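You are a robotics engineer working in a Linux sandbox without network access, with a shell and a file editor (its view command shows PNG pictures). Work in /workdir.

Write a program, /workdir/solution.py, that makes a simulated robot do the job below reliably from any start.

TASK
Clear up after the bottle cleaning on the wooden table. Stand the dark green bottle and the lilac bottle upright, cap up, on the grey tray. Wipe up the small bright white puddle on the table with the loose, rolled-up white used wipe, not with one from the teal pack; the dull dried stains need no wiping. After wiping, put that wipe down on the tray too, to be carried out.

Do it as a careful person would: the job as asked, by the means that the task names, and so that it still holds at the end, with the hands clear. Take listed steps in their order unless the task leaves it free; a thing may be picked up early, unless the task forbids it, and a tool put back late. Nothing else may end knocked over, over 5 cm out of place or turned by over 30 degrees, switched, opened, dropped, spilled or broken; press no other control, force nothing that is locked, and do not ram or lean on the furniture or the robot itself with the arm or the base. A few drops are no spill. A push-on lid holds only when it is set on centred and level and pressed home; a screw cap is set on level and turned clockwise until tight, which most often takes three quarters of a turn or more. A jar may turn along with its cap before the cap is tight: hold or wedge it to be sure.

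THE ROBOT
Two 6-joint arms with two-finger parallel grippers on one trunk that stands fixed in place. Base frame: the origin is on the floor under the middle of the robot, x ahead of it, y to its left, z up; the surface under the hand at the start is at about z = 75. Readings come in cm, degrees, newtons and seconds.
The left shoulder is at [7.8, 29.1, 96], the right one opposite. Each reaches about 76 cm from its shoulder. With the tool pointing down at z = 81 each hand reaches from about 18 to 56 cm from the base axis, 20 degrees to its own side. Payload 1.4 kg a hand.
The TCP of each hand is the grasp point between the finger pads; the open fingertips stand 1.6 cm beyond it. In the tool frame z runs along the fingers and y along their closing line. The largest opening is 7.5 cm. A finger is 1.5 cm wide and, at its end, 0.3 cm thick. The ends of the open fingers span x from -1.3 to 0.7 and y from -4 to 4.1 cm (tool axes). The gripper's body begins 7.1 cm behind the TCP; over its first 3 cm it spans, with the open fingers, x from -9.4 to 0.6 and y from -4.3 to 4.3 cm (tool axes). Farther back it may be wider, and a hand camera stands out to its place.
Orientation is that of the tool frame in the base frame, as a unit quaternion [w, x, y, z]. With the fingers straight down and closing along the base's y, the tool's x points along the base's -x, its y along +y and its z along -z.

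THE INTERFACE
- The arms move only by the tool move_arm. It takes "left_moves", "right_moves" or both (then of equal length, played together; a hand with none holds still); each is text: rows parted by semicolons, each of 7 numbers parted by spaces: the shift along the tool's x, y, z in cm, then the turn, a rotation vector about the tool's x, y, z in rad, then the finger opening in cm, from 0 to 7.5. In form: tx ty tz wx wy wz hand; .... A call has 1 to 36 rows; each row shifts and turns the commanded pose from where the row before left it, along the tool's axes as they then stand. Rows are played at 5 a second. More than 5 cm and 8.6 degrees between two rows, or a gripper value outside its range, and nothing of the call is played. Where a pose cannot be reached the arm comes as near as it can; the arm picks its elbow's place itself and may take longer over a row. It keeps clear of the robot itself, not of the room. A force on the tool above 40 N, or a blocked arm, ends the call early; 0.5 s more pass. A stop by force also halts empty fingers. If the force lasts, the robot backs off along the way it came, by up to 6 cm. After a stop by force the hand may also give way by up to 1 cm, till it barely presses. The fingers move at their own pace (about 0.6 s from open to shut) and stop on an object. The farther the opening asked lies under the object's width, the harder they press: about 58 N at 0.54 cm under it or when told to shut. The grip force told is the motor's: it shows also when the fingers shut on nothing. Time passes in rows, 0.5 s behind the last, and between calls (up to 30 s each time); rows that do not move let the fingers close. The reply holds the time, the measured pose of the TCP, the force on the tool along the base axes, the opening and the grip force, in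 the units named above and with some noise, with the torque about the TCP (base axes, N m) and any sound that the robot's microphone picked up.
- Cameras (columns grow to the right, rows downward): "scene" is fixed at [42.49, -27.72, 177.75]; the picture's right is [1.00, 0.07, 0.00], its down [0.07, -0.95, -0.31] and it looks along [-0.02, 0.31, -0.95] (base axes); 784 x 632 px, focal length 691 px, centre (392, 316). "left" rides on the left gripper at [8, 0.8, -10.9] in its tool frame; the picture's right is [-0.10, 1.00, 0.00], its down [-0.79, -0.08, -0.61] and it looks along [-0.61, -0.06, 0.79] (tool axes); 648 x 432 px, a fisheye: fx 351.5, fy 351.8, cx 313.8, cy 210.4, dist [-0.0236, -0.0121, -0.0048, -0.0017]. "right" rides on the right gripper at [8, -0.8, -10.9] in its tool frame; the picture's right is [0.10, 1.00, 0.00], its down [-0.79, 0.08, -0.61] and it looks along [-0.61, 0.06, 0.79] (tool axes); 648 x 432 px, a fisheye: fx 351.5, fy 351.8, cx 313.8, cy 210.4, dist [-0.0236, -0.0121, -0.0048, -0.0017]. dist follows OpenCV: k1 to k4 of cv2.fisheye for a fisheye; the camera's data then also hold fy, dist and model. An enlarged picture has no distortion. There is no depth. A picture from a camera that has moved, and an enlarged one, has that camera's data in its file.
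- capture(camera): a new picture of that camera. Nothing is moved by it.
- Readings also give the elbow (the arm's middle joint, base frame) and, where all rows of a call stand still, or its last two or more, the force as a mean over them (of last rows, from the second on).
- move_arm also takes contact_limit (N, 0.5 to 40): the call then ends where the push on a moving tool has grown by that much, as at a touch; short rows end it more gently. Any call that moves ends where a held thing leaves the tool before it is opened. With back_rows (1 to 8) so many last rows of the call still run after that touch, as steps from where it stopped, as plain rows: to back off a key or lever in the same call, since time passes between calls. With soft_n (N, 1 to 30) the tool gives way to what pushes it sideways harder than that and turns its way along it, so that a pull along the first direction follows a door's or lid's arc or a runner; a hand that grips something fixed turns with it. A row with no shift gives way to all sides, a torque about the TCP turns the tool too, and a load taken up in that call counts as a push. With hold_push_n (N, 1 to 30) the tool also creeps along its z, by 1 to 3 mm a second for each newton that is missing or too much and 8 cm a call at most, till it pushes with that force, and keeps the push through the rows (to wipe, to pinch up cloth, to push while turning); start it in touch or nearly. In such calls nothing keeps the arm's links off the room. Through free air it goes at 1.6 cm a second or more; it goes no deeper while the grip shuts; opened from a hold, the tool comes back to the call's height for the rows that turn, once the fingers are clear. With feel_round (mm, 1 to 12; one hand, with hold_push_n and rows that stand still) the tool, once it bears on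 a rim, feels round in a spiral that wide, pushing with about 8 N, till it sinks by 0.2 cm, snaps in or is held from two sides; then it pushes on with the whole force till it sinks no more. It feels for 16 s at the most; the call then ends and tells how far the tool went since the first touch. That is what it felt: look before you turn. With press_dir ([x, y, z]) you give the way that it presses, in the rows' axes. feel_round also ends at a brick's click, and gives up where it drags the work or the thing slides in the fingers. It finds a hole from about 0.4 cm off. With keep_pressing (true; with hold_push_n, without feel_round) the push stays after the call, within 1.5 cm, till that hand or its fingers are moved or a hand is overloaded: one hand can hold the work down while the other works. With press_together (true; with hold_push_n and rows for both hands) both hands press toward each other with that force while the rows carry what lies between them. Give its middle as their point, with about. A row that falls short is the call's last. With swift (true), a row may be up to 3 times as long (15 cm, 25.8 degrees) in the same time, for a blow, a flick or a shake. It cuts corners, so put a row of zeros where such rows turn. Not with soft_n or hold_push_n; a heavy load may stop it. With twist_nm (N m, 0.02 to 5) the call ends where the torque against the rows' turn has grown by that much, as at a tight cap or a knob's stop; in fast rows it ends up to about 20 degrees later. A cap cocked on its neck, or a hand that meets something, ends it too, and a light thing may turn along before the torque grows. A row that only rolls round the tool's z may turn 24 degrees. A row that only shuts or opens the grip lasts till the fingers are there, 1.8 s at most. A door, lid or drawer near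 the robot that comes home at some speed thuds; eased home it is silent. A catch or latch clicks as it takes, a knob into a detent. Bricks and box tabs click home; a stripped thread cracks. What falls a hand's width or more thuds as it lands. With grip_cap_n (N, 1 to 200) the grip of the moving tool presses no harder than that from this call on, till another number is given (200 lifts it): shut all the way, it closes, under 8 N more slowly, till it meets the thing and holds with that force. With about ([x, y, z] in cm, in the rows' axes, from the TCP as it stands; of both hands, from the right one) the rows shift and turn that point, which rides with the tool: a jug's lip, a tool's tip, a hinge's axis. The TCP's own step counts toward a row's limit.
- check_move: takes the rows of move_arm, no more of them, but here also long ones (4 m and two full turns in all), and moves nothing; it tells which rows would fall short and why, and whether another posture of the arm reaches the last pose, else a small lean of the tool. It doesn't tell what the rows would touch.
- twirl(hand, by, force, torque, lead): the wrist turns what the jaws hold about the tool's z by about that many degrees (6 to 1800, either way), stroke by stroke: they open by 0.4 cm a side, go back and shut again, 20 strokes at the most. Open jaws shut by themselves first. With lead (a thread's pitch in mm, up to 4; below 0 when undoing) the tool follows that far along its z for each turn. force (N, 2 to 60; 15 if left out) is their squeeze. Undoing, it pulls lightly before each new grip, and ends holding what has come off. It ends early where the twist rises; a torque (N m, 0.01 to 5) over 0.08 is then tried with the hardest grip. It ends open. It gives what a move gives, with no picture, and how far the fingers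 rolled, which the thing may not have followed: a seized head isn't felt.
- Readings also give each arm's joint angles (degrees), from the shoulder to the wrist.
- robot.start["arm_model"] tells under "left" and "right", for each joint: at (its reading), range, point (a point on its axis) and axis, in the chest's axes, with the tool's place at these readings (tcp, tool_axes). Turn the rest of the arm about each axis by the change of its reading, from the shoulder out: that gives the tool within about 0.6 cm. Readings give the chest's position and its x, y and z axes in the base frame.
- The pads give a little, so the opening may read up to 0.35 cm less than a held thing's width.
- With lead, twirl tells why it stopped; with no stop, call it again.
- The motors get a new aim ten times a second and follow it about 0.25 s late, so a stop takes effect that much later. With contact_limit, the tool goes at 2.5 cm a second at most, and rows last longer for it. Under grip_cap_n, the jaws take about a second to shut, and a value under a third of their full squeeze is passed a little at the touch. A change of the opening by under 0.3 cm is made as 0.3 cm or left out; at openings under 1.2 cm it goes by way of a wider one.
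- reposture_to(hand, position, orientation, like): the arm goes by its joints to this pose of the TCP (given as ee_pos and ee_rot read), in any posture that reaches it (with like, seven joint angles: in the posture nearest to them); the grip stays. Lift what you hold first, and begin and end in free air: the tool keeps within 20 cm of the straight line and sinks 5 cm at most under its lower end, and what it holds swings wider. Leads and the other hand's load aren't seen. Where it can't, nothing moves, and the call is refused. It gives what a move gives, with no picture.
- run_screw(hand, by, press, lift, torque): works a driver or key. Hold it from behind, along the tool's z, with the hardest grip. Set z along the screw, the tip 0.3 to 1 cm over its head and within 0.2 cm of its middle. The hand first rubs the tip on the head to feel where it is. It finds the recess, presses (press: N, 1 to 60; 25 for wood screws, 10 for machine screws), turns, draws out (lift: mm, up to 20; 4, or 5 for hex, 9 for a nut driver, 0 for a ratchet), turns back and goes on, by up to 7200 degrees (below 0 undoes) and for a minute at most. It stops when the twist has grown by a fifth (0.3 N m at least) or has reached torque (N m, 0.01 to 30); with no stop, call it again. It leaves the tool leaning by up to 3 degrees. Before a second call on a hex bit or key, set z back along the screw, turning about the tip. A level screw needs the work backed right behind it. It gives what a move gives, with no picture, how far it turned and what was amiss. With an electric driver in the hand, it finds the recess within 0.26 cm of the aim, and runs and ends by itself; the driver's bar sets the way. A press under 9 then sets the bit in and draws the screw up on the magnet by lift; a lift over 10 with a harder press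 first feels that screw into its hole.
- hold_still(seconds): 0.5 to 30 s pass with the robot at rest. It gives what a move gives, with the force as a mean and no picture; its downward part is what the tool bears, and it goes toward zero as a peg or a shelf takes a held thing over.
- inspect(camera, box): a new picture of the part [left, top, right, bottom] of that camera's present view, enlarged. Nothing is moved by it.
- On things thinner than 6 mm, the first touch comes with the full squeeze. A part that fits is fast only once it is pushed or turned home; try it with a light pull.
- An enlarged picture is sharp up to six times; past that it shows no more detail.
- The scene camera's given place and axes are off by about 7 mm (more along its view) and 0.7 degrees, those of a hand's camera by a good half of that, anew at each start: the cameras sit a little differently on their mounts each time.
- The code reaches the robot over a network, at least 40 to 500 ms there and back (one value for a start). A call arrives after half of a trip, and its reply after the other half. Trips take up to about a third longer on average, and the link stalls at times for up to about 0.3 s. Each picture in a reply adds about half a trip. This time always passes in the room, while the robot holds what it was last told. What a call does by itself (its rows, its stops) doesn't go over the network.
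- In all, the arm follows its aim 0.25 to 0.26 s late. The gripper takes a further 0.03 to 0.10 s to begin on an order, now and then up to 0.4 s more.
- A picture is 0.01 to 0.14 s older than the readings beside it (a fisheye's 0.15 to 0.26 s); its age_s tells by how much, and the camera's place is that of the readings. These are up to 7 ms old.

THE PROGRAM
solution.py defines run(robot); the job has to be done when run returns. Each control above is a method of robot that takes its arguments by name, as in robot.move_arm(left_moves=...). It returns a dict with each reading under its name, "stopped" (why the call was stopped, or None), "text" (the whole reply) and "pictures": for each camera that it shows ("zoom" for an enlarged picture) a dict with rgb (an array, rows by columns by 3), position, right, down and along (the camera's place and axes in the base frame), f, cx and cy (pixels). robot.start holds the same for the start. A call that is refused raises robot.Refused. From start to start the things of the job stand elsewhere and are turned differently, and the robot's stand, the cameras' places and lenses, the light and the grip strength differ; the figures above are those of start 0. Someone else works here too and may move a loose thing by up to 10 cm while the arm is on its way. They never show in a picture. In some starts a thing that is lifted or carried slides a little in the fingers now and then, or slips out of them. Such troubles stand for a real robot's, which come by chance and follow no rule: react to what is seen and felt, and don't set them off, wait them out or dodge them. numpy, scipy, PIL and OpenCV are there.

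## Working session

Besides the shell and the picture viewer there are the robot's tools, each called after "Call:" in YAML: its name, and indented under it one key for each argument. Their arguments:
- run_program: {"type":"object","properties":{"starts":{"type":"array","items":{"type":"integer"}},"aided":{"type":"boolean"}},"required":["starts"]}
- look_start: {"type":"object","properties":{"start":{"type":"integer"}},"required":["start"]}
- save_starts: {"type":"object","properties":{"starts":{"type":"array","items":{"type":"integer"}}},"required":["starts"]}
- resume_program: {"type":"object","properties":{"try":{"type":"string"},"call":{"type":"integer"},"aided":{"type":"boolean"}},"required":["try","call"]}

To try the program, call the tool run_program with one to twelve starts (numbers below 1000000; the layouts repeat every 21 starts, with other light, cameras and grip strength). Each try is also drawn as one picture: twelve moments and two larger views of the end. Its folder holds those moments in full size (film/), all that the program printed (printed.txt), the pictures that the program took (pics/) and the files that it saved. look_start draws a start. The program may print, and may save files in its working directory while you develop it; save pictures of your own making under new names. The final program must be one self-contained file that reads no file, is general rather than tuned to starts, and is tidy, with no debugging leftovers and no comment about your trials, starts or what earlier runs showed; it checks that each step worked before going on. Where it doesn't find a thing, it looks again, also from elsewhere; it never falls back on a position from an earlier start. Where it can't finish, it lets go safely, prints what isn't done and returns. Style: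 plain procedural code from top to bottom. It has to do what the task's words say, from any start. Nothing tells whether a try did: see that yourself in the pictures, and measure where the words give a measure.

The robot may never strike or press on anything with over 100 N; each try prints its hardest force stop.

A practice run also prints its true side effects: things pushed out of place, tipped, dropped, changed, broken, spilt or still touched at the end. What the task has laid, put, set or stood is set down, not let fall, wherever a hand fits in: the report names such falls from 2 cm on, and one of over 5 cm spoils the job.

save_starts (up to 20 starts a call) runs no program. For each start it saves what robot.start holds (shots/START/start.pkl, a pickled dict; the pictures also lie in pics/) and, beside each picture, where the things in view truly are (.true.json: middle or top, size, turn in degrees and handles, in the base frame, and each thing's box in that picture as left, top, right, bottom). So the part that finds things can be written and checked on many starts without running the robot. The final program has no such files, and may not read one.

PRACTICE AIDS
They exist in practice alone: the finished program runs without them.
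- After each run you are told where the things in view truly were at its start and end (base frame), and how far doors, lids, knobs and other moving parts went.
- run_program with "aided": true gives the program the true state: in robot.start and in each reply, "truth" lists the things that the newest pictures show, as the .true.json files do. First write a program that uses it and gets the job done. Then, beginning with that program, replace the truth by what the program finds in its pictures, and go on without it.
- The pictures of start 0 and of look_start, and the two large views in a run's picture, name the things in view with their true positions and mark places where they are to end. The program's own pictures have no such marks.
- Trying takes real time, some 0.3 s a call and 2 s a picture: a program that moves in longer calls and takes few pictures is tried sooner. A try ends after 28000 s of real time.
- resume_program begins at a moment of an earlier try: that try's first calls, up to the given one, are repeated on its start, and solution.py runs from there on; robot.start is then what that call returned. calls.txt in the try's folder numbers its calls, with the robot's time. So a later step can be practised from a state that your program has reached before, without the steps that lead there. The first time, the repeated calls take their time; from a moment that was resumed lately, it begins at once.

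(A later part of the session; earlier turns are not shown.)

```bash
cd /workdir && cat src/4_act.py
```

```text
# ------------------------------------------------------------------ motion

def command(job, control, **arguments):
    """Call a control of the robot and keep its readings."""
    job["reading"] = {**job["reading"], **getattr(job["robot"], control)(**arguments)}
    return job["reading"]


def joints_now(job, arm):
    return read_joints(job["reading"], arm["hand"])


def tool_now(job, arm):
    return tool_pose(arm, joints_now(job, arm))


def opening_now(job, arm):
    return job["reading"][arm["hand"] + "_gripper_width"]


def play(job, arm, waypoints, pace, **options):
    """Move through joint waypoints at so many cm a row. Returns why it stopped early, or None."""
    hand = arm["hand"]
    poses = [forward(hand, q)[0] for q in interpolate(hand, [joints_now(job, arm), *waypoints], pace)]
    rows = []
    for before, after in zip(poses, poses[1:]):
        step = invert(before) @ after
        rows.append(" ".join(f"{value:.4f}" for value in (*step[:3, 3], *np.radians(turn_of(step)), arm["grip"])))
    for first in range(0, len(rows), 36):
        reply = command(job, "move_arm", **{hand + "_moves": ";".join(rows[first:first + 36])}, **options)
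        if len(arm["load"]) and opening_now(job, arm) < arm["least_width"]:
            arm["load"] = NO_LOAD
            raise Trouble("what the hand held has slipped out")
        if reply["stopped"]:
            return reply["stopped"]
    return None


def slide(job, arm, goal, pace=1.5, **options):
    """Move the tool along a straight line. Returns why it stopped early, or None."""
    waypoints = straight(arm, tool_now(job, arm), goal)
    if waypoints is None:
        raise Trouble("a move is out of reach")
    return play(job, arm, waypoints, pace, **options)


def settle(job, arm, goal, tolerance=0.15):
    """Take out what the soft joints leave between the tool and its goal."""
    for attempt in range(6):
        error = difference(tool_now(job, arm), goal)
        if np.linalg.norm(error[:3]) < tolerance and np.linalg.norm(error[3:]) < 8 * tolerance:
            break
        if attempt >= 3 and np.linalg.norm(error[:3]) > 1.3:
            raise Trouble("the hand is held back")
        slide(job, arm, nudged(tool_now(job, arm), 0.8 * error))


def creep(job, arm, start, end, **options):
    """Follow a straight line closely, in short legs that each make up for the error of the last."""
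    step = difference(start, end)
    legs = 1 + int(np.linalg.norm(step[:3]) / 2.5)
    for leg in range(1, legs + 1):
        goal = nudged(start, step * leg / legs)
        if all(slide(job, arm, goal, 1.0, **options) for _ in range(3)):
            raise Trouble("the hand has met something")
        settle(job, arm, goal, 0.4)


def touch_down(job, arm, lowest):
    """Lower the tool until it rests on something, at most to the given height, and take the push off again."""
    rows = ";".join([f"0 0 0 0 0 0 {arm['grip']:.2f}"] * 4)
    heights = [tool_now(job, arm)[2, 3]]
    while len(heights) < 3 or heights[-3] - heights[-1] > 0.3:
        if heights[-1] < lowest:
            return
        command(job, "move_arm", **{arm["hand"] + "_moves": rows}, hold_push_n=2, press_dir=downward(tool_now(job, arm)))
        heights.append(tool_now(job, arm)[2, 3])
    for _ in range(5):
        slide(job, arm, shifted(tool_now(job, arm), 0.4 * Z))
        if tool_now(job, arm)[2, 3] > heights[-1] + 0.08:
            break


def downward(tool):
    return (-tool[2, :3]).round(3).tolist()


def travel(job, arm, things, goal):
    """Go to a posture by a way that keeps clear of the things."""
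    for _ in range(2):
        way = route(arm, things, joints_now(job, arm), goal, opening_now(job, arm), arm["load"])
        if way is None:
            raise Trouble("there is no free way")
        if not play(job, arm, way, 2.5 if len(arm["load"]) else 3.5):
            return
    raise Trouble("the arm is stopped on its way")


def travel_to(job, arm, things, tool):
    q = joints_near(arm, tool)
    if q is None:
        raise Trouble("a place is out of reach")
    travel(job, arm, things, q)
    settle(job, arm, tool, 0.3)


def park(job, arm):
    """Take the arm out of the scene camera's view of the table."""
    if job["world"]:
        travel(job, arm, obstacles(job["world"]), PARKED)


def set_grip(job, arm, opening, force=200):
    arm["grip"] = opening
    rows = ";".join([f"0 0 0 0 0 0 {opening:.2f}"] * 3)
    command(job, "move_arm", **{arm["hand"] + "_moves": rows}, grip_cap_n=force)


def release(job, arm, opening):
    """Open the fingers, at first only a little so that the thing finds its footing between them."""
    arm["load"] = NO_LOAD
    set_grip(job, arm, min(opening_now(job, arm) + 0.6, opening))
    set_grip(job, arm, opening)


def let_go(job, arm):
    """After a trouble: put down what the hand still holds, open it and draw it back and up."""
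    if len(arm["load"]):
        touch_down(job, arm, TABLE)
    if arm["grip"] < OPEN:
        release(job, arm, OPEN)
    for way_out in (backed, lambda tool, distance: lifted(arm, tool, distance)):
        tool = tool_now(job, arm)
        goals = [way_out(tool, distance) for distance in (APPROACH, 7.0, 4.0)]
        goals = [goal for goal in goals if straight(arm, tool, goal)]
        if goals and tip_height(tool, OPEN) < TABLE + 19:
            slide(job, arm, goals[0], 1.0)


# ----------------------------------------------------------------- looking

def look(job, arm):
    """A picture of the hand camera at rest."""
    command(job, "hold_still", seconds=0.5)
    picture = job["robot"].capture(camera=arm["hand"])["pictures"][arm["hand"]]
    return hand_picture(picture, arm, joints_now(job, arm), opening_now(job, arm))


def look_from_above(job):
    spheres = np.vstack([arm_spheres(arm, joints_now(job, arm), opening_now(job, arm)) for arm in job["arms"].values()])
    return scene_picture(job["robot"].capture(camera="scene")["pictures"]["scene"], spheres)


def calibrate(job, arm):
    """Park the arms, then look at the wood from several postures and fit the working arm to what it sees."""
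    for each in job["arms"].values():
        play(job, each, [PARKED], 4.0)
    reference = grain(look_from_above(job))
    pictures = []
    for q in LOOKOUTS:
        play(job, arm, [q], 4.0)
        pictures.append(look(job, arm))
        found = register(reference, pictures[-1])
        if found:
            arm["sightings"].append((joints_now(job, arm), *found))
            fit_arm(arm)
        if len(arm["sightings"]) >= 7:
            break
    play(job, arm, [PARKED], 4.0)
    if len(arm["sightings"]) < 3:
        raise Trouble("the hand camera can't be matched with the scene camera")
    fit_fingers(arm, pictures)
    return True


def search(job, arm, world, find, first_places=()):
    """Look for a thing from above, then with the hand camera from several sides. Returns it, or None."""
    found = find(world["scene"])
    places = [*first_places, *SEARCH_PLACES]
    for place, aside in zip(places, itertools.cycle((12, -12))):
        if found is not None:
            break
        travel(job, arm, obstacles(world), lookout(arm, place, aside))
        found = find(look(job, arm))
    return found


def survey(job, arm):
    """Find everything afresh, with the arm out of the picture."""
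    known = job["world"]["bottles"] if job["world"] else {}
    park(job, arm)
    scene = look_from_above(job)
    tray = find_tray(scene)
    if tray is None:
        play(job, arm, [HOME, lookout(arm, SEARCH_PLACES[-1], 0)], 3.5)
        tray = find_tray(look(job, arm))
        play(job, arm, [HOME, PARKED], 3.5)
    if tray is None:
        raise Trouble("the tray is not found")
    world = {"scene": scene, "tray": tray, "bottles": {}, "wipe": None, "clutter": find_clutter(scene, tray, {}, [])}
    for name in BOTTLES:
        def find(picture):
            if picture is not scene:
                return find_bottle([picture, scene], name, tray)
            return follow_bottle(scene, name, tray, known[name]) if name in known else find_bottle([scene], name, tray)

        bottle = search(job, arm, world, find, [apply(known[name], MIDDLE)] * 2 if name in known else [])
        if bottle is not None:
            world["bottles"][name] = bottle
    world["wipe"] = find_wipe(scene, tray, world["bottles"])
    world["puddle"] = job["puddle"] = job["puddle"] or find_puddle(scene, tray, world["bottles"])
    flat_things = [world[thing] for thing in ("wipe", "puddle") if world[thing]]
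    world["clutter"] = find_clutter(scene, tray, world["bottles"], flat_things)
    job["world"] = world
    return world


def keep_up(world, picture):
    """Follow the tray and the bottles if a picture from above shows that they were moved. Tells whether any was."""
    layer = tray_layer(picture)
    tray = refit_tray(picture, layer, world["tray"])
    moved = (tray_fill(picture, layer, tray) > tray_fill(picture, layer, world["tray"]) + 0.05
             and np.abs(depth_in_tray(tray, apply(world["tray"], tray_outline(0, 0)))).max() > 2.0)
    if moved:
        world["tray"] = tray
    for name, bottle in world["bottles"].items():
        if is_gone(close_up(picture, apply(bottle, MIDDLE), name, world["tray"]), name, bottle):
            found = find_bottle([picture], name, world["tray"])
            if found is not None:
                world["bottles"][name], moved = found, True
    return moved


# ----------------------------------------------------------------- bottles

def last_look(job, arm, world, name):
    """The pose of a bottle as seen from close by, just before it is taken."""
    bottle, tray = world["bottles"][name], world["tray"]
    pictures = [look(job, arm), world["scene"], look_from_above(job)]
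    close, earlier, above = (close_up(picture, apply(bottle, MIDDLE), name, tray) for picture in pictures)
    seen = refit_bottle([close], name, tray, bottle)
    if keep_up(world, pictures[2]):
        raise Trouble("something has been moved")
    if (is_gone(above, name, bottle) or not is_filled(close, name, seen)
            or np.linalg.norm(apply(seen, MIDDLE) - apply(bottle, MIDDLE)) > 2.0):
        raise Trouble(f"the {name} bottle is no longer where it was")
    return refit_bottle([close, earlier], name, tray, seen)


def approach_bottle(job, arm, world, names):
    """Bring the hand before one of the bottles. Returns a move that is still possible after a last look at it."""
    for _ in range(3):
        move = plan_bottle_move(arm, world, names)
        if move is None:
            break
        name, grasp, _ = move
        job["tries"][name] += 1
        tool = grasp_pose(world, world["bottles"][name], grasp)
        arm["tried"].append(tool)
        travel_to(job, arm, obstacles(world), way_in(arm, world["bottles"][name], tool)[0])
        world["bottles"][name] = last_look(job, arm, world, name)
        if grasp_crowding(arm, world, obstacles(world, name), world["bottles"][name], grasp, 0.0) < np.inf:
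            return move
    for name in names:
        job["tries"][name] += 1
    raise Trouble("no grasp is found for the " + " or ".join(names) + " bottle")


def pick_bottle(job, arm, world, name, grasp):
    """Grasp and lift a bottle. Returns the tool's pose in the bottle's frame, and the look of its label."""
    bottle = world["bottles"][name]
    tool = grasp_pose(world, bottle, grasp)
    far, near = way_in(arm, bottle, tool)
    settle(job, arm, far, 0.3)
    creep(job, arm, far, near, contact_limit=TOUCH)
    if is_standing(bottle):
        creep(job, arm, near, tool, contact_limit=TOUCH)
        settle(job, arm, tool)
    else:
        creep(job, arm, near, shifted(tool, 1.0 * Z), contact_limit=TOUCH)
        touch_down(job, arm, tool[2, 3] - 1.2)
        if tool_now(job, arm)[2, 3] > tool[2, 3] + 1.0:
            raise Trouble(f"a finger has come down on the {name} bottle")
    set_grip(job, arm, 0.0)
    if not 4.8 < opening_now(job, arm) < 6.7:
        raise Trouble(f"the {name} bottle is not well between the fingers")
    picture = look(job, arm)
    grasp = squared(invert(bottle) @ tool_now(job, arm))
    label = unwrap(picture, markings(picture), skin(name), tool_now(job, arm) @ invert(grasp))
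    arm["load"], arm["least_width"] = bottle_load(name, grasp), 2.5
    del world["bottles"][name]
    slide(job, arm, lifted(arm, tool_now(job, arm), CARRY), 1.0)
    return grasp, label


def stand_bottle(job, arm, world, name, grasp, label):
    """Carry the held bottle to the tray and let go of it once it is seen to stand upright there."""
    place, resting_there = None, False
    for _ in range(9):
        pictures = [look(job, arm), look_from_above(job)]
        grasp = fit_held(pictures, name, world["tray"], tool_now(job, arm), grasp, label)
        arm["load"] = bottle_load(name, grasp)
        bottle = tool_now(job, arm) @ invert(grasp)
        height = apply(bottle, bottle_points(name))[:, 2].min() - TABLE
        if resting_there and angle_between(bottle[:3, 2], Z) < 4.5 and height < 1.5:
            world["bottles"][name] = bottle
            release(job, arm, OPEN)
            creep(job, arm, tool_now(job, arm), backed(tool_now(job, arm)))
            return
        moved = keep_up(world, pictures[1])
        if moved or place is None or crowding(arm, obstacles(world), [place @ grasp], OPEN, 0.3) == np.inf:
            tool = plan_standing(arm, world, name, grasp, 1.0)[1]
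            if tool is None:
                raise Trouble(f"there is no place for the {name} bottle on the tray")
            if height < CARRY - 1:
                slide(job, arm, lifted(arm, tool_now(job, arm), CARRY - height), 1.0)
            travel_to(job, arm, obstacles(world), lifted(arm, tool, CARRY))
            place, resting_there = tool @ invert(grasp), False
        else:
            tool = place @ grasp
            if height < 2.5:
                slide(job, arm, lifted(arm, tool_now(job, arm), 3.0), 1.0)
            slide(job, arm, shifted(tool, 2.3 * Z), 1.0)
            settle(job, arm, shifted(tool, 1.8 * Z), 0.4)
            touch_down(job, arm, tool[2, 3] - 0.8)
            resting_there = True
    raise Trouble(f"the {name} bottle can't be stood upright")


def shift_bottle(job, arm, world, name, grasp, place):
    """Lay the held bottle down at another place."""
    tool = grasp_pose(world, place, grasp)
    travel_to(job, arm, obstacles(world), lifted(arm, tool, CARRY))
    slide(job, arm, shifted(tool, 3.5 * Z), 1.0)
    touch_down(job, arm, tool[2, 3] - 1.5)
    world["bottles"][name] = place
    release(job, arm, OPEN)
    creep(job, arm, tool_now(job, arm), backed(tool_now(job, arm), 7.0))


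def move_a_bottle(job, arm, world, names):
    """Stand one of the bottles on the tray, or, if that can't be done at once, lay it in a handier way."""
    name, grasp, place = approach_bottle(job, arm, world, names)
    held, label = pick_bottle(job, arm, world, name, grasp)
    if place is None:
        stand_bottle(job, arm, world, name, held, label)
    else:
        shift_bottle(job, arm, world, name, grasp, place)


# -------------------------------------------------------------------- wipe

def pick_wipe(job, arm, world):
    """Pinch the wipe across its roll and lift it. Returns the tool's pose at the pinch."""
    grasp = plan_wipe_grasp(arm, world)
    if grasp is None:
        raise Trouble("no grasp is found for the wipe")
    planned = world["wipe"]
    arm["tried"].append(wipe_grasp_pose(world, planned, grasp))
    travel_to(job, arm, obstacles(world), backed(wipe_grasp_pose(world, planned, grasp)))
    wipe = find_wipe(look(job, arm), world["tray"], world["bottles"])
    if wipe is None or np.linalg.norm(wipe["middle"] - planned["middle"]) > 2.0:
        raise Trouble("the wipe is no longer where it was")
    wipe["yaw"] = planned["yaw"] + (wipe["yaw"] - planned["yaw"] + 90) % 180 - 90
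    tool = wipe_grasp_pose(world, wipe, grasp)
    set_grip(job, arm, WIPE_OPENING)
    creep(job, arm, backed(tool), shifted(tool, 0.5 * Z), contact_limit=TOUCH)
    touch_down(job, arm, tool[2, 3] - 2.0)
    settle(job, arm, shifted(tool_now(job, arm), (TIP_LIFT - 0.1) * Z))
    set_grip(job, arm, 0.0, WIPE_GRIP)
    if opening_now(job, arm) < 0.2:
        raise Trouble("the wipe is not between the fingers")
    held = tool_now(job, arm)
    arm["load"], arm["least_width"], world["wipe"] = wipe_load(held), 0.15, None
    slide(job, arm, lifted(arm, held), 1.0)
    return held


def rub(job, arm, world, held, middle, rounds):
    """Wipe to and fro over a place with a light push."""
    things = obstacles(world)
    tool = plan_wiping(arm, world, held, middle)
    if tool is None:
        raise Trouble("the puddle is out of reach")
    corners = []
    for choices in zip(*(strokes(tool, size) for size in (1.0, 0.85, 0.7, 0.5))):
        free = [corner for corner in choices if crowding(arm, things, [corner], 0.5, 0.3, arm["load"]) < np.inf]
        corners.append(free[0] if free else choices[-1])
    travel_to(job, arm, things, lifted(arm, corners[0]))
    slide(job, arm, corners[0], 1.0)
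    for _ in range(rounds):
        level = (tool_now(job, arm)[2, 3] - tool[2, 3]) * Z
        legs = [straight(arm, shifted(a, level), shifted(b, level)) for a, b in zip(corners, corners[1:])]
        if None in legs:
            raise Trouble("a stroke is out of reach")
        play(job, arm, sum(legs, []), 1.3, hold_push_n=WIPING_PUSH, press_dir=downward(tool))
        slide(job, arm, shifted(corners[0], 1.5 * Z), 1.0)
        slide(job, arm, corners[0], 1.0)
    slide(job, arm, lifted(arm, tool_now(job, arm), 7.0))


def wipe_puddle(job, arm, world, held):
    """Wipe until the wood round the puddle looks clean, or until more wiping seems of no use."""
    puddle = world["puddle"]["middle"]
    middle, rounds = puddle, 4
    while not job["done"]["puddle"] and job["tries"]["puddle"] < TRIES:
        job["tries"]["puddle"] += 1
        rub(job, arm, world, held, middle, rounds)
        park(job, arm)
        world["scene"] = look_from_above(job)
        keep_up(world, world["scene"])
        smears = search(job, arm, world, lambda picture: find_smears(
            picture, world["tray"], world["bottles"], puddle), [puddle] * 2)
        if smears is None:
            return
        job["done"]["puddle"] = len(smears) * CELL ** 2 < 0.15
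        if not job["done"]["puddle"]:
            middle, rounds = smears[np.linalg.norm(smears - smears.mean(0), axis=1).argmin()], 2


def lay_wipe(job, arm, world, held):
    """Carry the wipe to the tray and let go of it on the tray's floor."""
    for _ in range(3):
        tool = plan_laying(arm, world, held)
        if tool is None:
            raise Trouble("there is no place for the wipe on the tray")
        travel_to(job, arm, obstacles(world), lifted(arm, tool))
        if not keep_up(world, look_from_above(job)):
            break
    else:
        raise Trouble("the things on the tray don't stay put")
    slide(job, arm, shifted(tool, 1.0 * Z), 1.0)
    touch_down(job, arm, tool[2, 3] - 2.0)
    release(job, arm, WIPE_OPENING)
    slide(job, arm, backed(tool_now(job, arm), 7.0), 0.8)
    set_grip(job, arm, OPEN)


def use_wipe(job, arm, world):
    """Wipe up the puddle, unless that is done, and lay the wipe on the tray."""
    job["tries"]["wipe"] += 1
    if world["puddle"] is None:
        world["puddle"] = job["puddle"] = search(
            job, arm, world, lambda picture: find_puddle(picture, world["tray"], world["bottles"]))
    for thing in ("puddle", "wipe"):
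        if world[thing] is None:
            job["tries"]["wipe"] += 1
            raise Trouble(f"the {thing} is not found")
    held = pick_wipe(job, arm, world)
    wipe_puddle(job, arm, world, held)
    lay_wipe(job, arm, world, held)


# ----------------------------------------------------------------- the job

def work_on(job, arm):
    """Survey the table and do the next step that is open. Returns False once there is none left to try."""
    world = survey(job, arm)
    for name in BOTTLES:
        job["done"][name] = is_on_tray(world, name)
        job["tries"][name] += 2 * (name not in world["bottles"])
    names = [name for name in BOTTLES if not job["done"][name] and job["tries"][name] < TRIES]
    if any(name in world["bottles"] for name in names):
        move_a_bottle(job, arm, world, [name for name in names if name in world["bottles"]])
    if names:
        return True
    world["wipe"] = search(job, arm, world, lambda picture: find_wipe(picture, world["tray"], world["bottles"]))
    job["done"]["wipe"] = bool(world["wipe"]) and depth_in_tray(world["tray"], world["wipe"]["places"]).min() > 1.0
    wiping_is_over = job["done"]["puddle"] or job["tries"]["puddle"] >= TRIES
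    if wiping_is_over and job["done"]["wipe"] or job["tries"]["wipe"] >= TRIES:
        return False
    use_wipe(job, arm, world)
    return True


def attempt(job, arm, step):
    """What a step returns, or None after a trouble, which is printed."""
    try:
        return step(job, arm)
    except (Trouble, job["robot"].Refused) as trouble:
        print("Trouble:", trouble)
        return None


def run(robot):
    job = {"robot": robot, "reading": dict(robot.start), "arms": {hand: new_arm(robot.start, hand) for hand in SIDE},
           "world": None, "puddle": None, "tries": dict.fromkeys(LACKS, 0), "done": dict.fromkeys(LACKS, False)}
    arm = job["arms"]["left"]
    if attempt(job, arm, calibrate) or attempt(job, arm, calibrate):
        for _ in range(3 * TRIES + 2):
            more = attempt(job, arm, work_on)
            if more is None:
                attempt(job, arm, let_go)
            elif not more:
                break
        attempt(job, arm, park)
    lacks = [lack for part, lack in LACKS.items() if not job["done"][part]]
    print("Not done: " + "; ".join(lacks) + "." if lacks else "The job is done.")
```

```bash
cd /workdir && cat src/2_see.py
```

```text
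# -------------------------------------------------------------- perception

def oval(half_x, half_y, power, count):
    angles = np.linspace(0, 2 * np.pi, count, endpoint=False)
    circle = np.stack([np.cos(angles), np.sin(angles)], -1)
    return np.sign(circle) * np.abs(circle) ** (2 / power) * [half_x, half_y]


def bottle_points(name, heights=None, count=24):
    """Surface points in the bottle's frame: z runs from foot to cap, y along the width."""
    profile = BOTTLES[name]["profile"]
    rings = []
    for height in profile[:, 0] if heights is None else heights:
        halves = [np.interp(height, profile[:, 0], profile[:, column]) for column in (1, 2)]
        rings.append(np.column_stack([oval(*halves, 2.65, count), np.full(count, height)]))
    return np.vstack(rings)


def bottle_cloud(name, rings=12):
    return bottle_points(name, np.linspace(0, BOTTLES[name]["profile"][-1, 0], rings))


def tray_outline(inset, height):
    """Points round the tray in its own frame, this far in from its edge."""
    directions = oval(1, 1, 2, 40)
    return np.column_stack([np.sign(directions.round(6)) * (TRAY_HALF - 5.0) + (5.0 - inset) * directions,
                            np.full(40, height)])


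def depth_in_tray(tray, points):
    """How far points lie inside the tray's outer edge; below zero outside it."""
    beyond = np.abs(apply(invert(tray), points)[..., :2]) - (TRAY_HALF - 5.0)
    return 5.0 - np.linalg.norm(np.maximum(beyond, 0), axis=-1) - np.minimum(beyond.max(-1), 0)


def ground(tray, points):
    """Height of the table or the tray under points."""
    return np.interp(depth_in_tray(tray, points), [-0.3, 0.0, 1.2, 3.0], [TABLE, TRAY_RIM, TRAY_RIM, TRAY_FLOOR])


def disc(size):
    return cv2.getStructuringElement(cv2.MORPH_ELLIPSE, (size, size))


def covered(layer, mask):
    return cv2.mean(layer, mask)[0] * cv2.countNonZero(mask)


def climb(score, steps):
    """The offset from zero that maximises a score, sought in steps of about this size."""
    best = np.zeros(len(steps))
    for scale in (1.0, 0.4):
        simplex = best + np.vstack([np.zeros(len(steps)), np.diag(steps) * scale])
        best = minimize(lambda x: -score(x), best, method="Nelder-Mead",
                        options={"initial_simplex": simplex, "xatol": 0.03, "fatol": np.inf}).x
    return best


def blobs(mask):
    """Pixel lists (column, row) of the connected parts of a mask, largest first."""
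    _, labels, stats, _ = cv2.connectedComponentsWithStats(mask.astype(np.uint8))
    order = 1 + np.argsort(-stats[1:, cv2.CC_STAT_AREA])
    return [np.argwhere(labels == label)[:, ::-1] for label in order[:25]]


def tray_layer(picture):
    """One where a picture has the tray's grey, minus two where it shows wood."""
    masks = colours(picture["rgb"])
    grey = masks["grey"] & (masks["bright"] < 1.15 * np.median(masks["bright"][masks["wood"]]))
    return (grey.astype(np.float32) - 2 * masks["wood"]) * picture["clear"]


def tray_fill(picture, layer, tray):
    """Grey inside the rim of a tray at this pose, less the grey just outside it, in shares of the tray's area."""
    rim = apply(tray, tray_outline(0.0, TRAY_RIM))
    inside = silhouette(picture, rim)
    outside = cv2.subtract(silhouette(picture, apply(tray, tray_outline(-2.0, TRAY_RIM))), inside)
    area = cv2.contourArea(project(picture, rim).astype(np.float32))
    return (covered(layer, inside) - 0.5 * covered(layer, outside)) / area


def refit_tray(picture, layer, guess):
    def moved(x):
        return nudged(guess, [x[0], x[1], 0, 0, 0, x[2]])

    return moved(climb(lambda x: tray_fill(picture, layer, moved(x)) - 2e-5 * x @ x, [3.0, 3.0, 8.0]))


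def find_tray(picture):
    """Pose of the tray on the floor plane, or None."""
    layer = tray_layer(picture)
    flat = sample(picture, np.uint8(layer > 0), shifted_grid(TRAY_FLOOR), smooth=False)
    flat = cv2.morphologyEx(flat * (GRID[..., 0] > STAND_CORNER[0]), cv2.MORPH_OPEN, np.ones((21, 21), np.uint8))
    for cells in blobs(flat)[:3]:
        middle = GRID[cells[:, 1], cells[:, 0], :2].mean(0)
        if len(cells) * CELL ** 2 > 250 and abs(middle[1]) < 45:
            guesses = [pose([*middle, 0], turn(yaw * Z)) for yaw in range(0, 180, 10)]
            tray = refit_tray(picture, layer, max(guesses, key=lambda guess: tray_fill(picture, layer, guess)))
            if tray_fill(picture, layer, tray) > 0.5:
                return tray
    return None


def shifted_grid(height):
    return GRID + (height - TABLE) * Z


def pixel_grid(picture):
    rows, columns = picture["rgb"].shape[:2]
    return np.dstack(np.meshgrid(np.arange(columns), np.arange(rows)))


def bare_tray(picture, tray, masks):
    """Mask of the pixels that show the tray itself."""
    over = depth_in_tray(tray, on_plane(picture, pixel_grid(picture), TRAY_RIM - 0.5)) > -0.8
    grey = over & masks["grey"]
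    if grey.sum() < 200:
        return grey
    usual = {key: np.median(masks[key][grey]) for key in ("bright", "redness", "blueness")}
    return (over & (np.abs(masks["redness"] - usual["redness"]) < 0.09)
            & (np.abs(masks["blueness"] - usual["blueness"] + 0.04) < 0.14)
            & (masks["bright"] > 0.45 * usual["bright"]) & (masks["bright"] < 1.45 * usual["bright"]))


def close_up(picture, middle, name, tray, size=300):
    """An undistorted view of the place of a bottle, with layers that tell what looks like it."""
    eye = picture["pose"][:3, 3]
    distance = np.linalg.norm(middle - eye)
    along = (middle - eye) / distance
    right = np.cross(picture["pose"][:3, 1], along)
    right /= np.linalg.norm(right)
    view = {"pose": pose(eye, np.array([right, np.cross(along, right), along]).T),
            "f": size * max(distance, 14.0) / 30.0, "cx": size / 2, "cy": size / 2,
            "rgb": np.zeros((size, size, 3), np.uint8)}
    rays = apply(view["pose"], np.dstack([(pixel_grid(view) - size / 2) / view["f"], np.ones((size, size))]))
    view["rgb"] = sample(picture, picture["rgb"], rays)
    view["clear"] = sample(picture, picture["clear"], rays, smooth=False)
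    masks = colours(view["rgb"])
    before_table = np.linalg.norm(on_plane(view, pixel_grid(view), TABLE)[..., :2] - [50, 0], axis=-1) < 70
    view["paint"] = (masks[name] * view["clear"]).astype(np.float32)
    bare = cv2.morphologyEx(np.uint8(masks["wood"] | bare_tray(view, tray, masks)), cv2.MORPH_OPEN, disc(7))
    like = np.select([masks[name], bare > 0, ~before_table], [1.0, -1.0, 0.0], 0.7)
    view["like"] = (like * view["clear"]).astype(np.float32)
    view["weight"] = (1.0 if "dist" in picture else 0.5) * (distance / view["f"]) ** 2
    return view


def likeness(views, shapes, bottle):
    """How well a bottle at this pose explains the views, in cm2 of matching outline."""
    whole, cap = (apply(bottle, shape) for shape in shapes)
    score = 0.0
    for view in views:
        inside = silhouette(view, whole)
        score += view["weight"] * (covered(view["like"], inside) + 0.5 * covered(view["paint"], inside)
                                   - 1.2 * covered(view["paint"], silhouette(view, cap)))
    return score


def bottle_shapes(name):
    """Points of the whole bottle and of its cap."""
    top = BOTTLES[name]["profile"][-1, 0]
    return bottle_points(name), bottle_points(name, [BOTTLES[name]["cap"] + 0.5, top])


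def resting(name, tray, standing, x, y, yaw):
    """Pose of a bottle that stands or lies with its middle over (x, y)."""
    if standing:
        return pose([x, y, min(ground(tray, [x, y, 0]), TRAY_FLOOR)], turn(yaw * Z))
    profile = BOTTLES[name]["profile"]
    along = np.linspace(-7.5, 7.5, 16)
    floor = ground(tray, np.array([x, y, 0]) + np.outer(along, turn(yaw * Z)[:, 0]))
    needed = floor + np.interp(along + MIDDLE[2], profile[:, 0], profile[:, 1])
    slopes = np.linspace(-0.25, 0.25, 21)
    heights = (needed - np.outer(slopes, along)).max(1)
    best = (heights + 0.01 * np.abs(slopes)).argmin()
    axes = turn(yaw * Z) @ turn((90 - np.degrees(np.arctan(slopes[best]))) * Y)
    return pose(np.array([x, y, heights[best]]) - axes @ MIDDLE, axes)


def is_standing(bottle):
    return bottle[2, 2] > 0.7


def is_on_tray(world, name):
    bottle = world["bottles"].get(name)
    return bottle is not None and is_standing(bottle) and depth_in_tray(world["tray"], bottle[:3, 3]) > 4.5


def refit_bottle(views, name, tray, bottle):
    """The resting pose near this one that explains the views best."""
    shapes, standing = bottle_shapes(name), is_standing(bottle)
    place = np.array([*apply(bottle, MIDDLE)[:2], heading(bottle[:, 0 if standing else 2])])
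    step = climb(lambda x: likeness(views, shapes, resting(name, tray, standing, *(place + x))), [0.8, 0.8, 15.0])
    return resting(name, tray, standing, *(place + step))


def is_filled(view, name, bottle, gaps=0.18):
    """Whether something fills the outline of a bottle at this pose and stands out there from the table or the tray."""
    outline = silhouette(view, apply(bottle, bottle_points(name)))
    inside, round_it = cv2.erode(outline, disc(7)), cv2.dilate(outline, disc(25)) - cv2.dilate(outline, disc(9))
    judged, bare = np.uint8(view["like"] != 0), np.uint8(view["like"] < 0)
    return (covered(judged, inside) > 0.25 * cv2.countNonZero(inside)
            and covered(bare, inside) < gaps * covered(judged, inside)
            and covered(bare, round_it) > 0.25 * covered(judged, round_it))


def is_gone(view, name, bottle):
    """Whether a view shows the bare table or tray where a bottle is meant to be."""
    inside = cv2.erode(silhouette(view, apply(bottle, bottle_points(name))), disc(7))
    return covered(np.uint8(view["like"] < 0), inside) > 0.4 * cv2.countNonZero(inside)


def is_painted(view, name, bottle):
    """Whether the outline of a bottle at this pose holds most of what has the bottle's colour."""
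    inside = silhouette(view, apply(bottle, bottle_points(name)))
    return covered(view["paint"], inside) > max(0.04 * covered(view["clear"], inside), 0.7 * view["paint"].sum())


def fit_bottle(views, name, tray, seeds):
    """The likeliest believable pose of a bottle whose colour is at one of the seeds, the lowest first; or None."""
    def score(bottle):
        return likeness(views, shapes, bottle)

    shapes = bottle_shapes(name)
    standing = [resting(name, tray, True, x + dx, y + dy, yaw) for x, y, _ in seeds
                for yaw in range(0, 180, 45) for dx, dy in itertools.product((-2, 0, 2), repeat=2)]
    lying = [resting(name, tray, False, *apply(pose(seeds[0], turn(yaw * Z)), [dx, dy, 0])[:2], yaw)
             for yaw in range(0, 360, 20) for dx in (-6, -3, 0, 3, 6) for dy in (-1, 1)]
    fits = [refit_bottle(views, name, tray, guess)
            for guesses in (standing, lying) for guess in sorted(guesses, key=score)[-3:]]
    end_for_end = max(fits[3:], key=score) @ pose(2 * MIDDLE, turn(180 * X))
    fits.append(refit_bottle(views, name, tray, end_for_end))
    return max((fit for fit in fits if is_filled(views[0], name, fit) and is_painted(views[0], name, fit)
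                and not any(is_gone(view, name, fit) for view in views)), key=score, default=None)


def find_bottle(pictures, name, tray):
    """Pose of a resting bottle that the first picture shows and the others agree with, or None."""
    paint = colours(pictures[0]["rgb"])[name] * pictures[0]["clear"]
    paint = cv2.morphologyEx(paint, cv2.MORPH_OPEN, np.ones((2, 2), np.uint8))
    spots = [pixels[paint[pixels[:, 1], pixels[:, 0]] > 0] for pixels in blobs(cv2.dilate(paint, disc(13)))]
    for pixels in sorted(spots, key=len, reverse=True)[:6]:
        seeds = [on_plane(pictures[0], pixels.mean(0), TABLE + height) for height in (3.0, 7.0, 11.0)]
        if len(pixels) >= 40 and seeds[1][0] > STAND_CORNER[0] and np.linalg.norm(seeds[1][:2]) < 95:
            bottle = fit_bottle([close_up(picture, seeds[1], name, tray) for picture in pictures], name, tray, seeds)
            if bottle is not None:
                return bottle
    return None


def follow_bottle(picture, name, tray, bottle):
    """Pose of a bottle seen before: found by its colour, or by its outline where only its cap shows; or None."""
    found = find_bottle([picture], name, tray)
    if found is not None or not is_standing(bottle):
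        return found
    view = close_up(picture, apply(bottle, MIDDLE), name, tray)
    found = refit_bottle([view], name, tray, bottle)
    if is_filled(view, name, found, 0.3) and np.linalg.norm(found[:2, 3] - bottle[:2, 3]) < 2.5:
        return pose(found[:3, 3], turn(heading(bottle[:, 0]) * Z))
    return None


def markings(picture):
    """The fine light and dark pattern of a picture."""
    shade = np.log(picture["rgb"].astype(np.float32).sum(-1) + 30)
    return np.tanh(6 * (cv2.GaussianBlur(shade, (0, 0), 2.0) - cv2.GaussianBlur(shade, (0, 0), 7.0)))


def skin(name):
    """Points of a bottle's side in rows and columns, and the outward direction at each."""
    heights = np.arange(0.4, BOTTLES[name]["profile"][-1, 0] - 0.3, 0.2)
    points = bottle_points(name, heights, 96).reshape(len(heights), 96, 3)
    normals = np.cross(np.roll(points, -1, 1) - np.roll(points, 1, 1), Z)
    return points, normals / np.linalg.norm(normals, axis=-1, keepdims=True)


def unwrap(picture, pattern, surface, bottle):
    """A picture's pattern on the side of a bottle at this pose, and where the side is in sight."""
    points = apply(bottle, surface[0])
    sight = picture["pose"][:3, 3] - points
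    facing = (sight * (surface[1] @ bottle[:3, :3].T)).sum(-1) > 0.45 * np.linalg.norm(sight, axis=-1)
    return sample(picture, pattern, points), facing * sample(picture, picture["clear"], points, smooth=False)


def fit_held(pictures, name, tray, tool, grasp, label):
    """The tool's pose in the frame of the bottle that it holds, which may have slid or tilted between the pads.

    The hand camera's picture, which comes first, is matched with the label as it was unwrapped at the grasp.
    """
    shapes, surface, pattern = bottle_shapes(name), skin(name), markings(pictures[0])
    views = [close_up(picture, apply(tool @ invert(grasp), MIDDLE), name, tray) for picture in pictures]

    def slid(x):
        return pose(x[:3], turn(x[3] * Y)) @ invert(grasp)

    def score(x):
        seen, in_sight = unwrap(pictures[0], pattern, surface, tool @ slid(x))
        both = (in_sight * label[1]) > 0
        now, then = seen[both], label[0][both]
        match = now @ then / np.sqrt((now @ now + 20) * (then @ then + 20))
        outline = likeness(views, shapes, tool @ slid(x))
        return 40 * match + 0.5 * outline - np.sum((x / [3.5, 0.5, 3.5, 20.0]) ** 2)

    axis = grasp[2, :3]
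    guesses = [np.array([*(turn(tilt * Y) @ axis * slide), tilt])
               for slide in np.arange(-6, 2.1, 0.4) for tilt in range(-24, 25, 8)]
    fits = [guess + climb(lambda x: score(guess + x), [0.4, 0.1, 0.4, 4.0])
            for guess in [np.zeros(4)] + sorted(guesses, key=score)[-2:]]
    return invert(slid(max(fits, key=score)))


def outlines(picture, bottles):
    """Mask of the bottles in a picture, with a margin."""
    mask = np.zeros(picture["clear"].shape, np.uint8)
    for name, bottle in bottles.items():
        mask |= silhouette(picture, apply(bottle, (bottle_points(name) - MIDDLE) * [1.35, 1.2, 1.1] + MIDDLE))
    return mask


def measure(places):
    """Middle, direction and size of a patch of grid places."""
    spreads, axes = np.linalg.eigh(np.cov(places[:, :2].T))
    return {"middle": places.mean(0), "yaw": heading(axes[:, 1]), "places": places[::7],
            "width": np.sqrt(12 * spreads[0]), "length": np.sqrt(12 * spreads[1]), "area": len(places) * CELL ** 2}


def ring_round(cells):
    """Mask on the table grid of the near surroundings of these cells."""
    hull = cv2.fillConvexPoly(np.zeros(GRID.shape[:2], np.uint8), cv2.convexHull(cells), 1)
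    return cv2.dilate(hull, disc(17)) - cv2.dilate(hull, disc(7))


def white_patches(picture, tray, bottles, height):
    """White things that lie free on the wood, each as its outline at the given height."""
    masks, level = colours(picture["rgb"]), shifted_grid(height)
    over_tray = silhouette(picture, apply(tray, np.vstack([tray_outline(-0.8, TRAY_RIM), tray_outline(1.0, TABLE)])))
    visible = picture["clear"] * (1 - outlines(picture, bottles)) * (1 - over_tray)
    seen, white, wood = (sample(picture, visible * np.uint8(mask), level, smooth=False)
                         for mask in (1, masks["grey"], masks["wood"]))
    white = cv2.morphologyEx(white * (GRID[..., 0] > STAND_CORNER[0] - 2), cv2.MORPH_OPEN, np.ones((5, 5), np.uint8))
    patches = []
    for cells in blobs(cv2.morphologyEx(white, cv2.MORPH_CLOSE, np.ones((3, 3), np.uint8))):
        ring = ring_round(cells)
        if len(cells) * CELL ** 2 > 4 and cv2.mean(seen, ring)[0] > 0.65 and covered(wood, ring) > 0.75 * covered(seen, ring):
            patches.append(measure(level[cells[:, 1], cells[:, 0]]))
    return [patch for patch in patches if np.linalg.norm(patch["middle"][:2]) < 75]


def creased_patches(picture, tray, bottles):
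    """Things on the tray's floor that stand out by sharp edges and are no shadows; a wet wipe is as grey as the tray."""
    level = shifted_grid(TRAY_FLOOR + 0.8)
    floor = silhouette(picture, apply(tray, tray_outline(3.6, TRAY_FLOOR)))
    seen = sample(picture, picture["clear"] * (1 - outlines(picture, bottles)) * floor, level, smooth=False)
    seen = cv2.erode(seen, disc(5))
    shade = np.log(sample(picture, colours(picture["rgb"])["bright"], level) + 5)
    edges = seen * (cv2.morphologyEx(shade, cv2.MORPH_GRADIENT, np.ones((3, 3), np.uint8)) > 0.16)
    creased = cv2.morphologyEx(cv2.morphologyEx(edges, cv2.MORPH_CLOSE, disc(25)), cv2.MORPH_OPEN, disc(9))
    return [measure(level[cells[:, 1], cells[:, 0]]) for cells in blobs(creased) if len(cells) * CELL ** 2 > 14
            and np.percentile(shade[cells[:, 1], cells[:, 0]], 75) > cv2.mean(shade, ring_round(cells) * seen)[0] + 0.08]


def find_wipe(picture, tray, bottles):
    """The patch on the table or the tray that is most like the wipe, or None."""
    patches = [patch for patch in white_patches(picture, tray, bottles, TABLE + 1.2)
               if 7 < patch["length"] < 16 and 1.3 < patch["width"] < 10]
    return min(patches + creased_patches(picture, tray, bottles), default=None,
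               key=lambda patch: abs(patch["length"] - 10) + abs(patch["width"] - 2.8))


def find_puddle(picture, tray, bottles):
    """The white patch on the table that is most like a small puddle, or None."""
    patches = [patch for patch in white_patches(picture, tray, bottles, TABLE)
               if 2 < patch["width"] and patch["length"] < 7]
    return max(patches, key=lambda patch: patch["area"], default=None)


def find_smears(picture, tray, bottles, middle):
    """Places round the puddle where the wood looks whitened, or None if the picture doesn't show the spot."""
    offsets = np.arange(-9, 9, CELL)
    area = np.dstack([*np.meshgrid(middle[0] + offsets, middle[1] + offsets), np.full((len(offsets),) * 2, TABLE)])
    hidden = outlines(picture, bottles) | silhouette(picture, apply(tray, np.vstack(
        [tray_outline(-1.2, TABLE), tray_outline(-1.2, TRAY_RIM)])))
    visible = sample(picture, picture["clear"] * (1 - hidden), area, smooth=False) > 0
    distances = np.linalg.norm(area - middle, axis=-1)
    if visible[distances < 5].mean() < 0.95:
        return None
    rgb = cv2.GaussianBlur(sample(picture, picture["rgb"].astype(np.float32), area), (0, 0), 1.0)
    whiteness = rgb[..., 2] / (rgb[..., 0] + 12)
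    smeared = visible & (distances < 8.5) & (whiteness > np.median(whiteness[visible]) + 0.11)
    return area[cv2.morphologyEx(smeared.astype(np.uint8), cv2.MORPH_OPEN, np.ones((2, 2), np.uint8)) > 0]


def find_clutter(picture, tray, bottles, flat_things):
    """Points that fill whatever else stands about, as far as its outline in the picture allows."""
    masks = colours(picture["rgb"])
    taken = (~(masks["wood"] | bare_tray(picture, tray, masks))).astype(np.uint8)
    taken = cv2.morphologyEx(cv2.morphologyEx(taken, cv2.MORPH_CLOSE, np.ones((3, 3), np.uint8)),
                             cv2.MORPH_OPEN, np.ones((9, 9), np.uint8))
    known = outlines(picture, bottles) | (1 - picture["clear"])
    for thing in flat_things:
        known |= cv2.dilate(silhouette(picture, thing["places"]), np.ones((11, 11), np.uint8))
    levels = np.array([shifted_grid(height)[::5, ::5] for height in TABLE + np.arange(0.5, 19, 1.5)])
    filled = np.cumprod([sample(picture, taken, level, smooth=False) for level in levels], 0)
    unknown = filled * np.array([sample(picture, 1 - known, level, smooth=False) for level in levels])
    return levels[(filled > 0) & (unknown.sum(0) > 2) & (levels[..., 0] > STAND_CORNER[0] + 3.5)]
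```

```bash
cd /workdir && cat dev/t26.py; cat dev/log.py; cat dev/nowipe.py; cat dev/slip.py; nproc
```

```text
# Monte Carlo: plan the whole job on displaced layouts.  args: first last mode(jitter|tray|green|lilac|wipe)
import sys; sys.path.insert(0,'dev'); from t12 import *
from multiprocessing import Pool
mode=sys.argv[3]
def one(k):
    rng=np.random.default_rng(k); s=k%21; arm,W,pud=world_of(s); out='%d L%d '%(k,s)
    arm['offsets']=rng.normal(0,1,6)*[.4,.5,.6,2.5,2.5,1]; arm['base']=pose(rng.normal(0,.6,3)*[1,1,0.7])
    W['puddle']=dict(middle=pud,places=pud+np.array([[a,b,0] for a in (-2,0,2) for b in (-2,0,2)]))
    def clouds():
        lv=shifted_grid(TRAY_RIM)[::5,::5]
        return {'tray':lv[depth_in_tray(W['tray'],lv)>0],'wipe':W['wipe']['places'],**{n:apply(b,bottle_cloud(n)) for n,b in W['bottles'].items()},'c':W['clutter']}
    for _ in range(100):
        if mode=='jitter': break
        d=turn(rng.uniform(0,360)*Z)@X*rng.uniform(4,10); C=clouds(); me=C.pop(mode)+d
        if cKDTree(np.vstack(list(C.values()))[:,:2]).query(me[:,:2])[0].min()<1 or me[:,0].min()<17.5: continue
        if mode=='tray': W['tray']=shifted(W['tray'],d)
        elif mode=='wipe': W['wipe']=dict(W['wipe'],middle=W['wipe']['middle']+d,places=W['wipe']['places']+d)
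        else: W['bottles'][mode]=shifted(W['bottles'][mode],d)
        out+='d%s '%d[:2]; break
    names=['green','lilac']; odd=False
    for _ in range(5):
        if not names: break
        m=plan_bottle_move(arm,W,names)
        if m is None: return out+'NO GRASP %s %s'%(names,[apply(W['bottles'][n],MIDDLE)[:2] for n in names])
        n,G,place=m
        if place is not None: W['bottles'][n]=place; out+='shift '; odd=True; continue
        names.remove(n); B=W['bottles'][n]; T=grasp_pose(W,B,G); H=squared(invert(B)@T)
        c,Pl=plan_standing(arm,W,n,H,1.0)
        if Pl is None: return out+'NO PLACE '+n
        q0=joints_near(arm,lifted(arm,T,CARRY)); q1=joints_for(arm,lifted(arm,Pl,CARRY)); qp=joints_for(arm,way_in(arm,B,T)[0])
        if route(arm,obstacles(W),PARKED,qp,7.5,NO_LOAD) is None: return out+'NO WAY TO '+n
        way=route(arm,obstacles(W,n),q0,q1,6,bottle_load(n,H))
        if way is None: return out+'NO WAY WITH '+n
        hs=[room(arm,obstacles(W,n),q,6,bottle_load(n,H))[1] for q in interpolate('left',[q0,*way],4.0)]; out+='H%.0f-%.0f '%(min(hs),max(hs)); odd|=max(hs)>14 or min(hs)<5
        W['bottles'][n]=Pl@invert(H)
        if route(arm,obstacles(W),joints_for(arm,backed(Pl)),PARKED,7.5,NO_LOAD) is None: return out+'NO WAY BACK '+n
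        out+='%s %s %s c%.1f '%(n,desc(G),W['bottles'][n][:2,3],c); odd|=c>6 or (n=='green' and G[2,0]>0)
    G=plan_wipe_grasp(arm,W)
    if G is None: return out+'NO WIPE GRASP'
    T=wipe_grasp_pose(W,W['wipe'],G); arm['load']=wipe_load(T); Pw=plan_wiping(arm,W,T,pud); L=plan_laying(arm,W,T)
    if Pw is None or L is None: return out+'NO WIPING' if Pw is None else out+'NO LAYING'
    if route(arm,obstacles(W,'wipe'),PARKED,joints_for(arm,lifted(arm,L)),0.5,arm['load']) is None: return out+'NO WAY TO LAY'
    tilt=angle_between(L[:3,2],-Z); odd|=tilt>35
    return out+'lay %s tilt%.0f'%(L[:2,3],tilt) if odd else None
with Pool(2) as p:
    for r in p.imap(one,range(int(sys.argv[1]),int(sys.argv[2]))):
        if r: print(r.replace('. ',' ').replace('.]',']'),flush=True)


# ---- dev logging
import pickle, time, functools, traceback
np.set_printoptions(suppress=True, precision=2, linewidth=200)
LOG = open('log.txt', 'w')
DEV = {'n': 0, 'truth': {}, 'k': 0, 'depth': 0}
def log(*a): print(' ' * DEV['depth'], *a, file=LOG, flush=True)
def keep(name, v):
    DEV['k'] += 1; pickle.dump(v, open('%02d_%s.pkl' % (DEV['k'], name), 'wb'))
class Spy:
    def __init__(self, robot): self.r = robot; self.start = robot.start; self.Refused = robot.Refused
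    def __getattr__(self, name):
        def call(**kw):
            DEV['n'] += 1
            r = getattr(self.r, name)(**kw)
            for t in r.get('truth') or []:
                if isinstance(t, dict): DEV['truth'][t['name']] = t
            if name == 'move_arm' and 'left_moves' in kw and 'job' in DEV:
                T = tool_pose(DEV['job']['arms']['left'], read_joints(r, 'left'))
                log('#%d t%.0f n%d' % (DEV['n'], r['clock'], kw['left_moves'].count(';') + 1), T[:3, 3], 'F', np.array(r['left_ft_force']), 'w', r['left_gripper_width'], r['stopped'] or '')
            elif name in ('capture', 'inspect'): log('#%d' % DEV['n'], name, kw)
            return r
        return call
def brief(v):
    if isinstance(v, np.ndarray) and v.shape == (4, 4): return 'P%s z%s y%s' % (v[:3, 3], v[:3, 2], v[:3, 1])
    if isinstance(v, dict) and 'middle' in v: return '%s %.1fx%.1f yaw %.0f' % (v['middle'], v['length'], v['width'], v['yaw'])
    if isinstance(v, dict): return ''
    if isinstance(v, tuple): return ' '.join(map(brief, v))
    if isinstance(v, np.ndarray) and v.size > 8: return 'n=%d' % len(v)
    return str(v)
def traced(name):
    f = globals()[name]
    def g(*a, **k):
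        if a and isinstance(a[0], dict) and 'robot' in a[0]: DEV['job'] = a[0]
        if name in STEPS: log('>', name, *[x for x in a if isinstance(x, str)])
        DEV['depth'] += 1; t = time.time()
        try: r = f(*a, **k)
        except Trouble as e:
            log('!!', name, e); raise
        finally: DEV['depth'] -= 1
        if name not in STEPS: log('=', name, *[x for x in a if isinstance(x, str)], brief(r), '(%.1fs)' % (time.time() - t))
        if name == 'fit_held':
            B = a[3] @ invert(r); B0 = a[3] @ invert(a[4]); t = DEV['truth'].get({'green': 'dark green bottle', 'lilac': 'lilac bottle'}[a[1]])
            log('HELD', a[1], 'change', difference(B0, B), 'mid', apply(B, MIDDLE), 'tilt %.1f' % angle_between(B[:3, 2], Z), 'true', t and (t['centre'], t['tilt']))
            keep('held', (a, r, t))
        if name == 'calibrate':
            arm = a[1]; log('CAL', len(arm['sightings']), 'base', difference(pose(), arm['base']), 'off', arm['offsets'], 'lens', difference(arm['mount'], arm['lens'])); keep('arm', arm)
        if name == 'survey': keep('world', r); log('TRUE', [(k[:9], v['centre'], v.get('tilt')) for k, v in DEV['truth'].items() if k in ('dark green bottle', 'lilac bottle', 'used wet wipe')])
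        return r
    globals()[name] = g
STEPS = ['calibrate', 'survey', 'pick_bottle', 'stand_bottle', 'shift_bottle', 'pick_wipe', 'rub', 'lay_wipe', 'let_go', 'touch_down', 'creep', 'release', 'travel']
for name in STEPS + ['find_tray', 'find_bottle', 'find_wipe', 'find_puddle', 'find_smears', 'fit_held', 'keep_up', 'follow_bottle', 'last_look', 'plan_bottle_move']:
    if name in globals(): traced(name)
_run = run
def run(robot):
    _run(Spy(robot))

def use_wipe(job, arm, world):
    log('WIPE PLAN', brief(plan_wipe_grasp(arm, world)) if world['wipe'] else None)
    job['tries']['wipe'] = 99
    job['robot'].r.hold_still(seconds=0.5)
    raise SystemExit
_run2 = run
def run(robot):
    try: _run2(robot)
    except SystemExit: pass

# ---- dev: imitate a slip-out at some point of the first carry of one bottle, and a moved bottle
CASE = {}
_play = play
def play(job, arm, waypoints, pace, **options):
    if not CASE:
        r = np.random.default_rng(int(job['robot'].start['pictures']['scene']['rgb'].sum()) + SALT)
        CASE.update(name=['green', 'lilac'][r.integers(2)], at=[0.0, 0.4, 0.7, 1.0][r.integers(4)], done=False, move=r.normal(0, 4, 2), moved=False); log('CASE', CASE)
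    if len(arm['load']) and not CASE['done'] and CASE['name'] not in job['world']['bottles'] and pace == 2.5:
        CASE['done'] = True
        qs = interpolate('left', [joints_now(job, arm), *waypoints], 1.0); n = int(CASE['at'] * (len(qs) - 1))
        if n: _play(job, arm, list(qs[1:n + 1]), pace)
        log('SLIP at', tool_now(job, arm)[:3, 3])
        command(job, 'move_arm', left_moves='0 0 0 0 0 0 6.6;0 0 0 0 0 0 6.6;0 0 0 0 0 0 6.6')
        command(job, 'move_arm', left_moves='0 0 0 0 0 0 0;0 0 0 0 0 0 0')
    return _play(job, arm, waypoints, pace, **options)
_move = move_a_bottle
def move_a_bottle(job, arm, world, names):
    if not CASE['moved']:
        CASE['moved'] = True
        n = 'green' if CASE['name'] == 'lilac' else 'lilac'
        if n == 'green': world['bottles'][n] = shifted(world['bottles'][n], [-abs(CASE['move'][0]) / 2, CASE['move'][1], 0])
    return _move(job, arm, world, names)
SALT = 0
2
```

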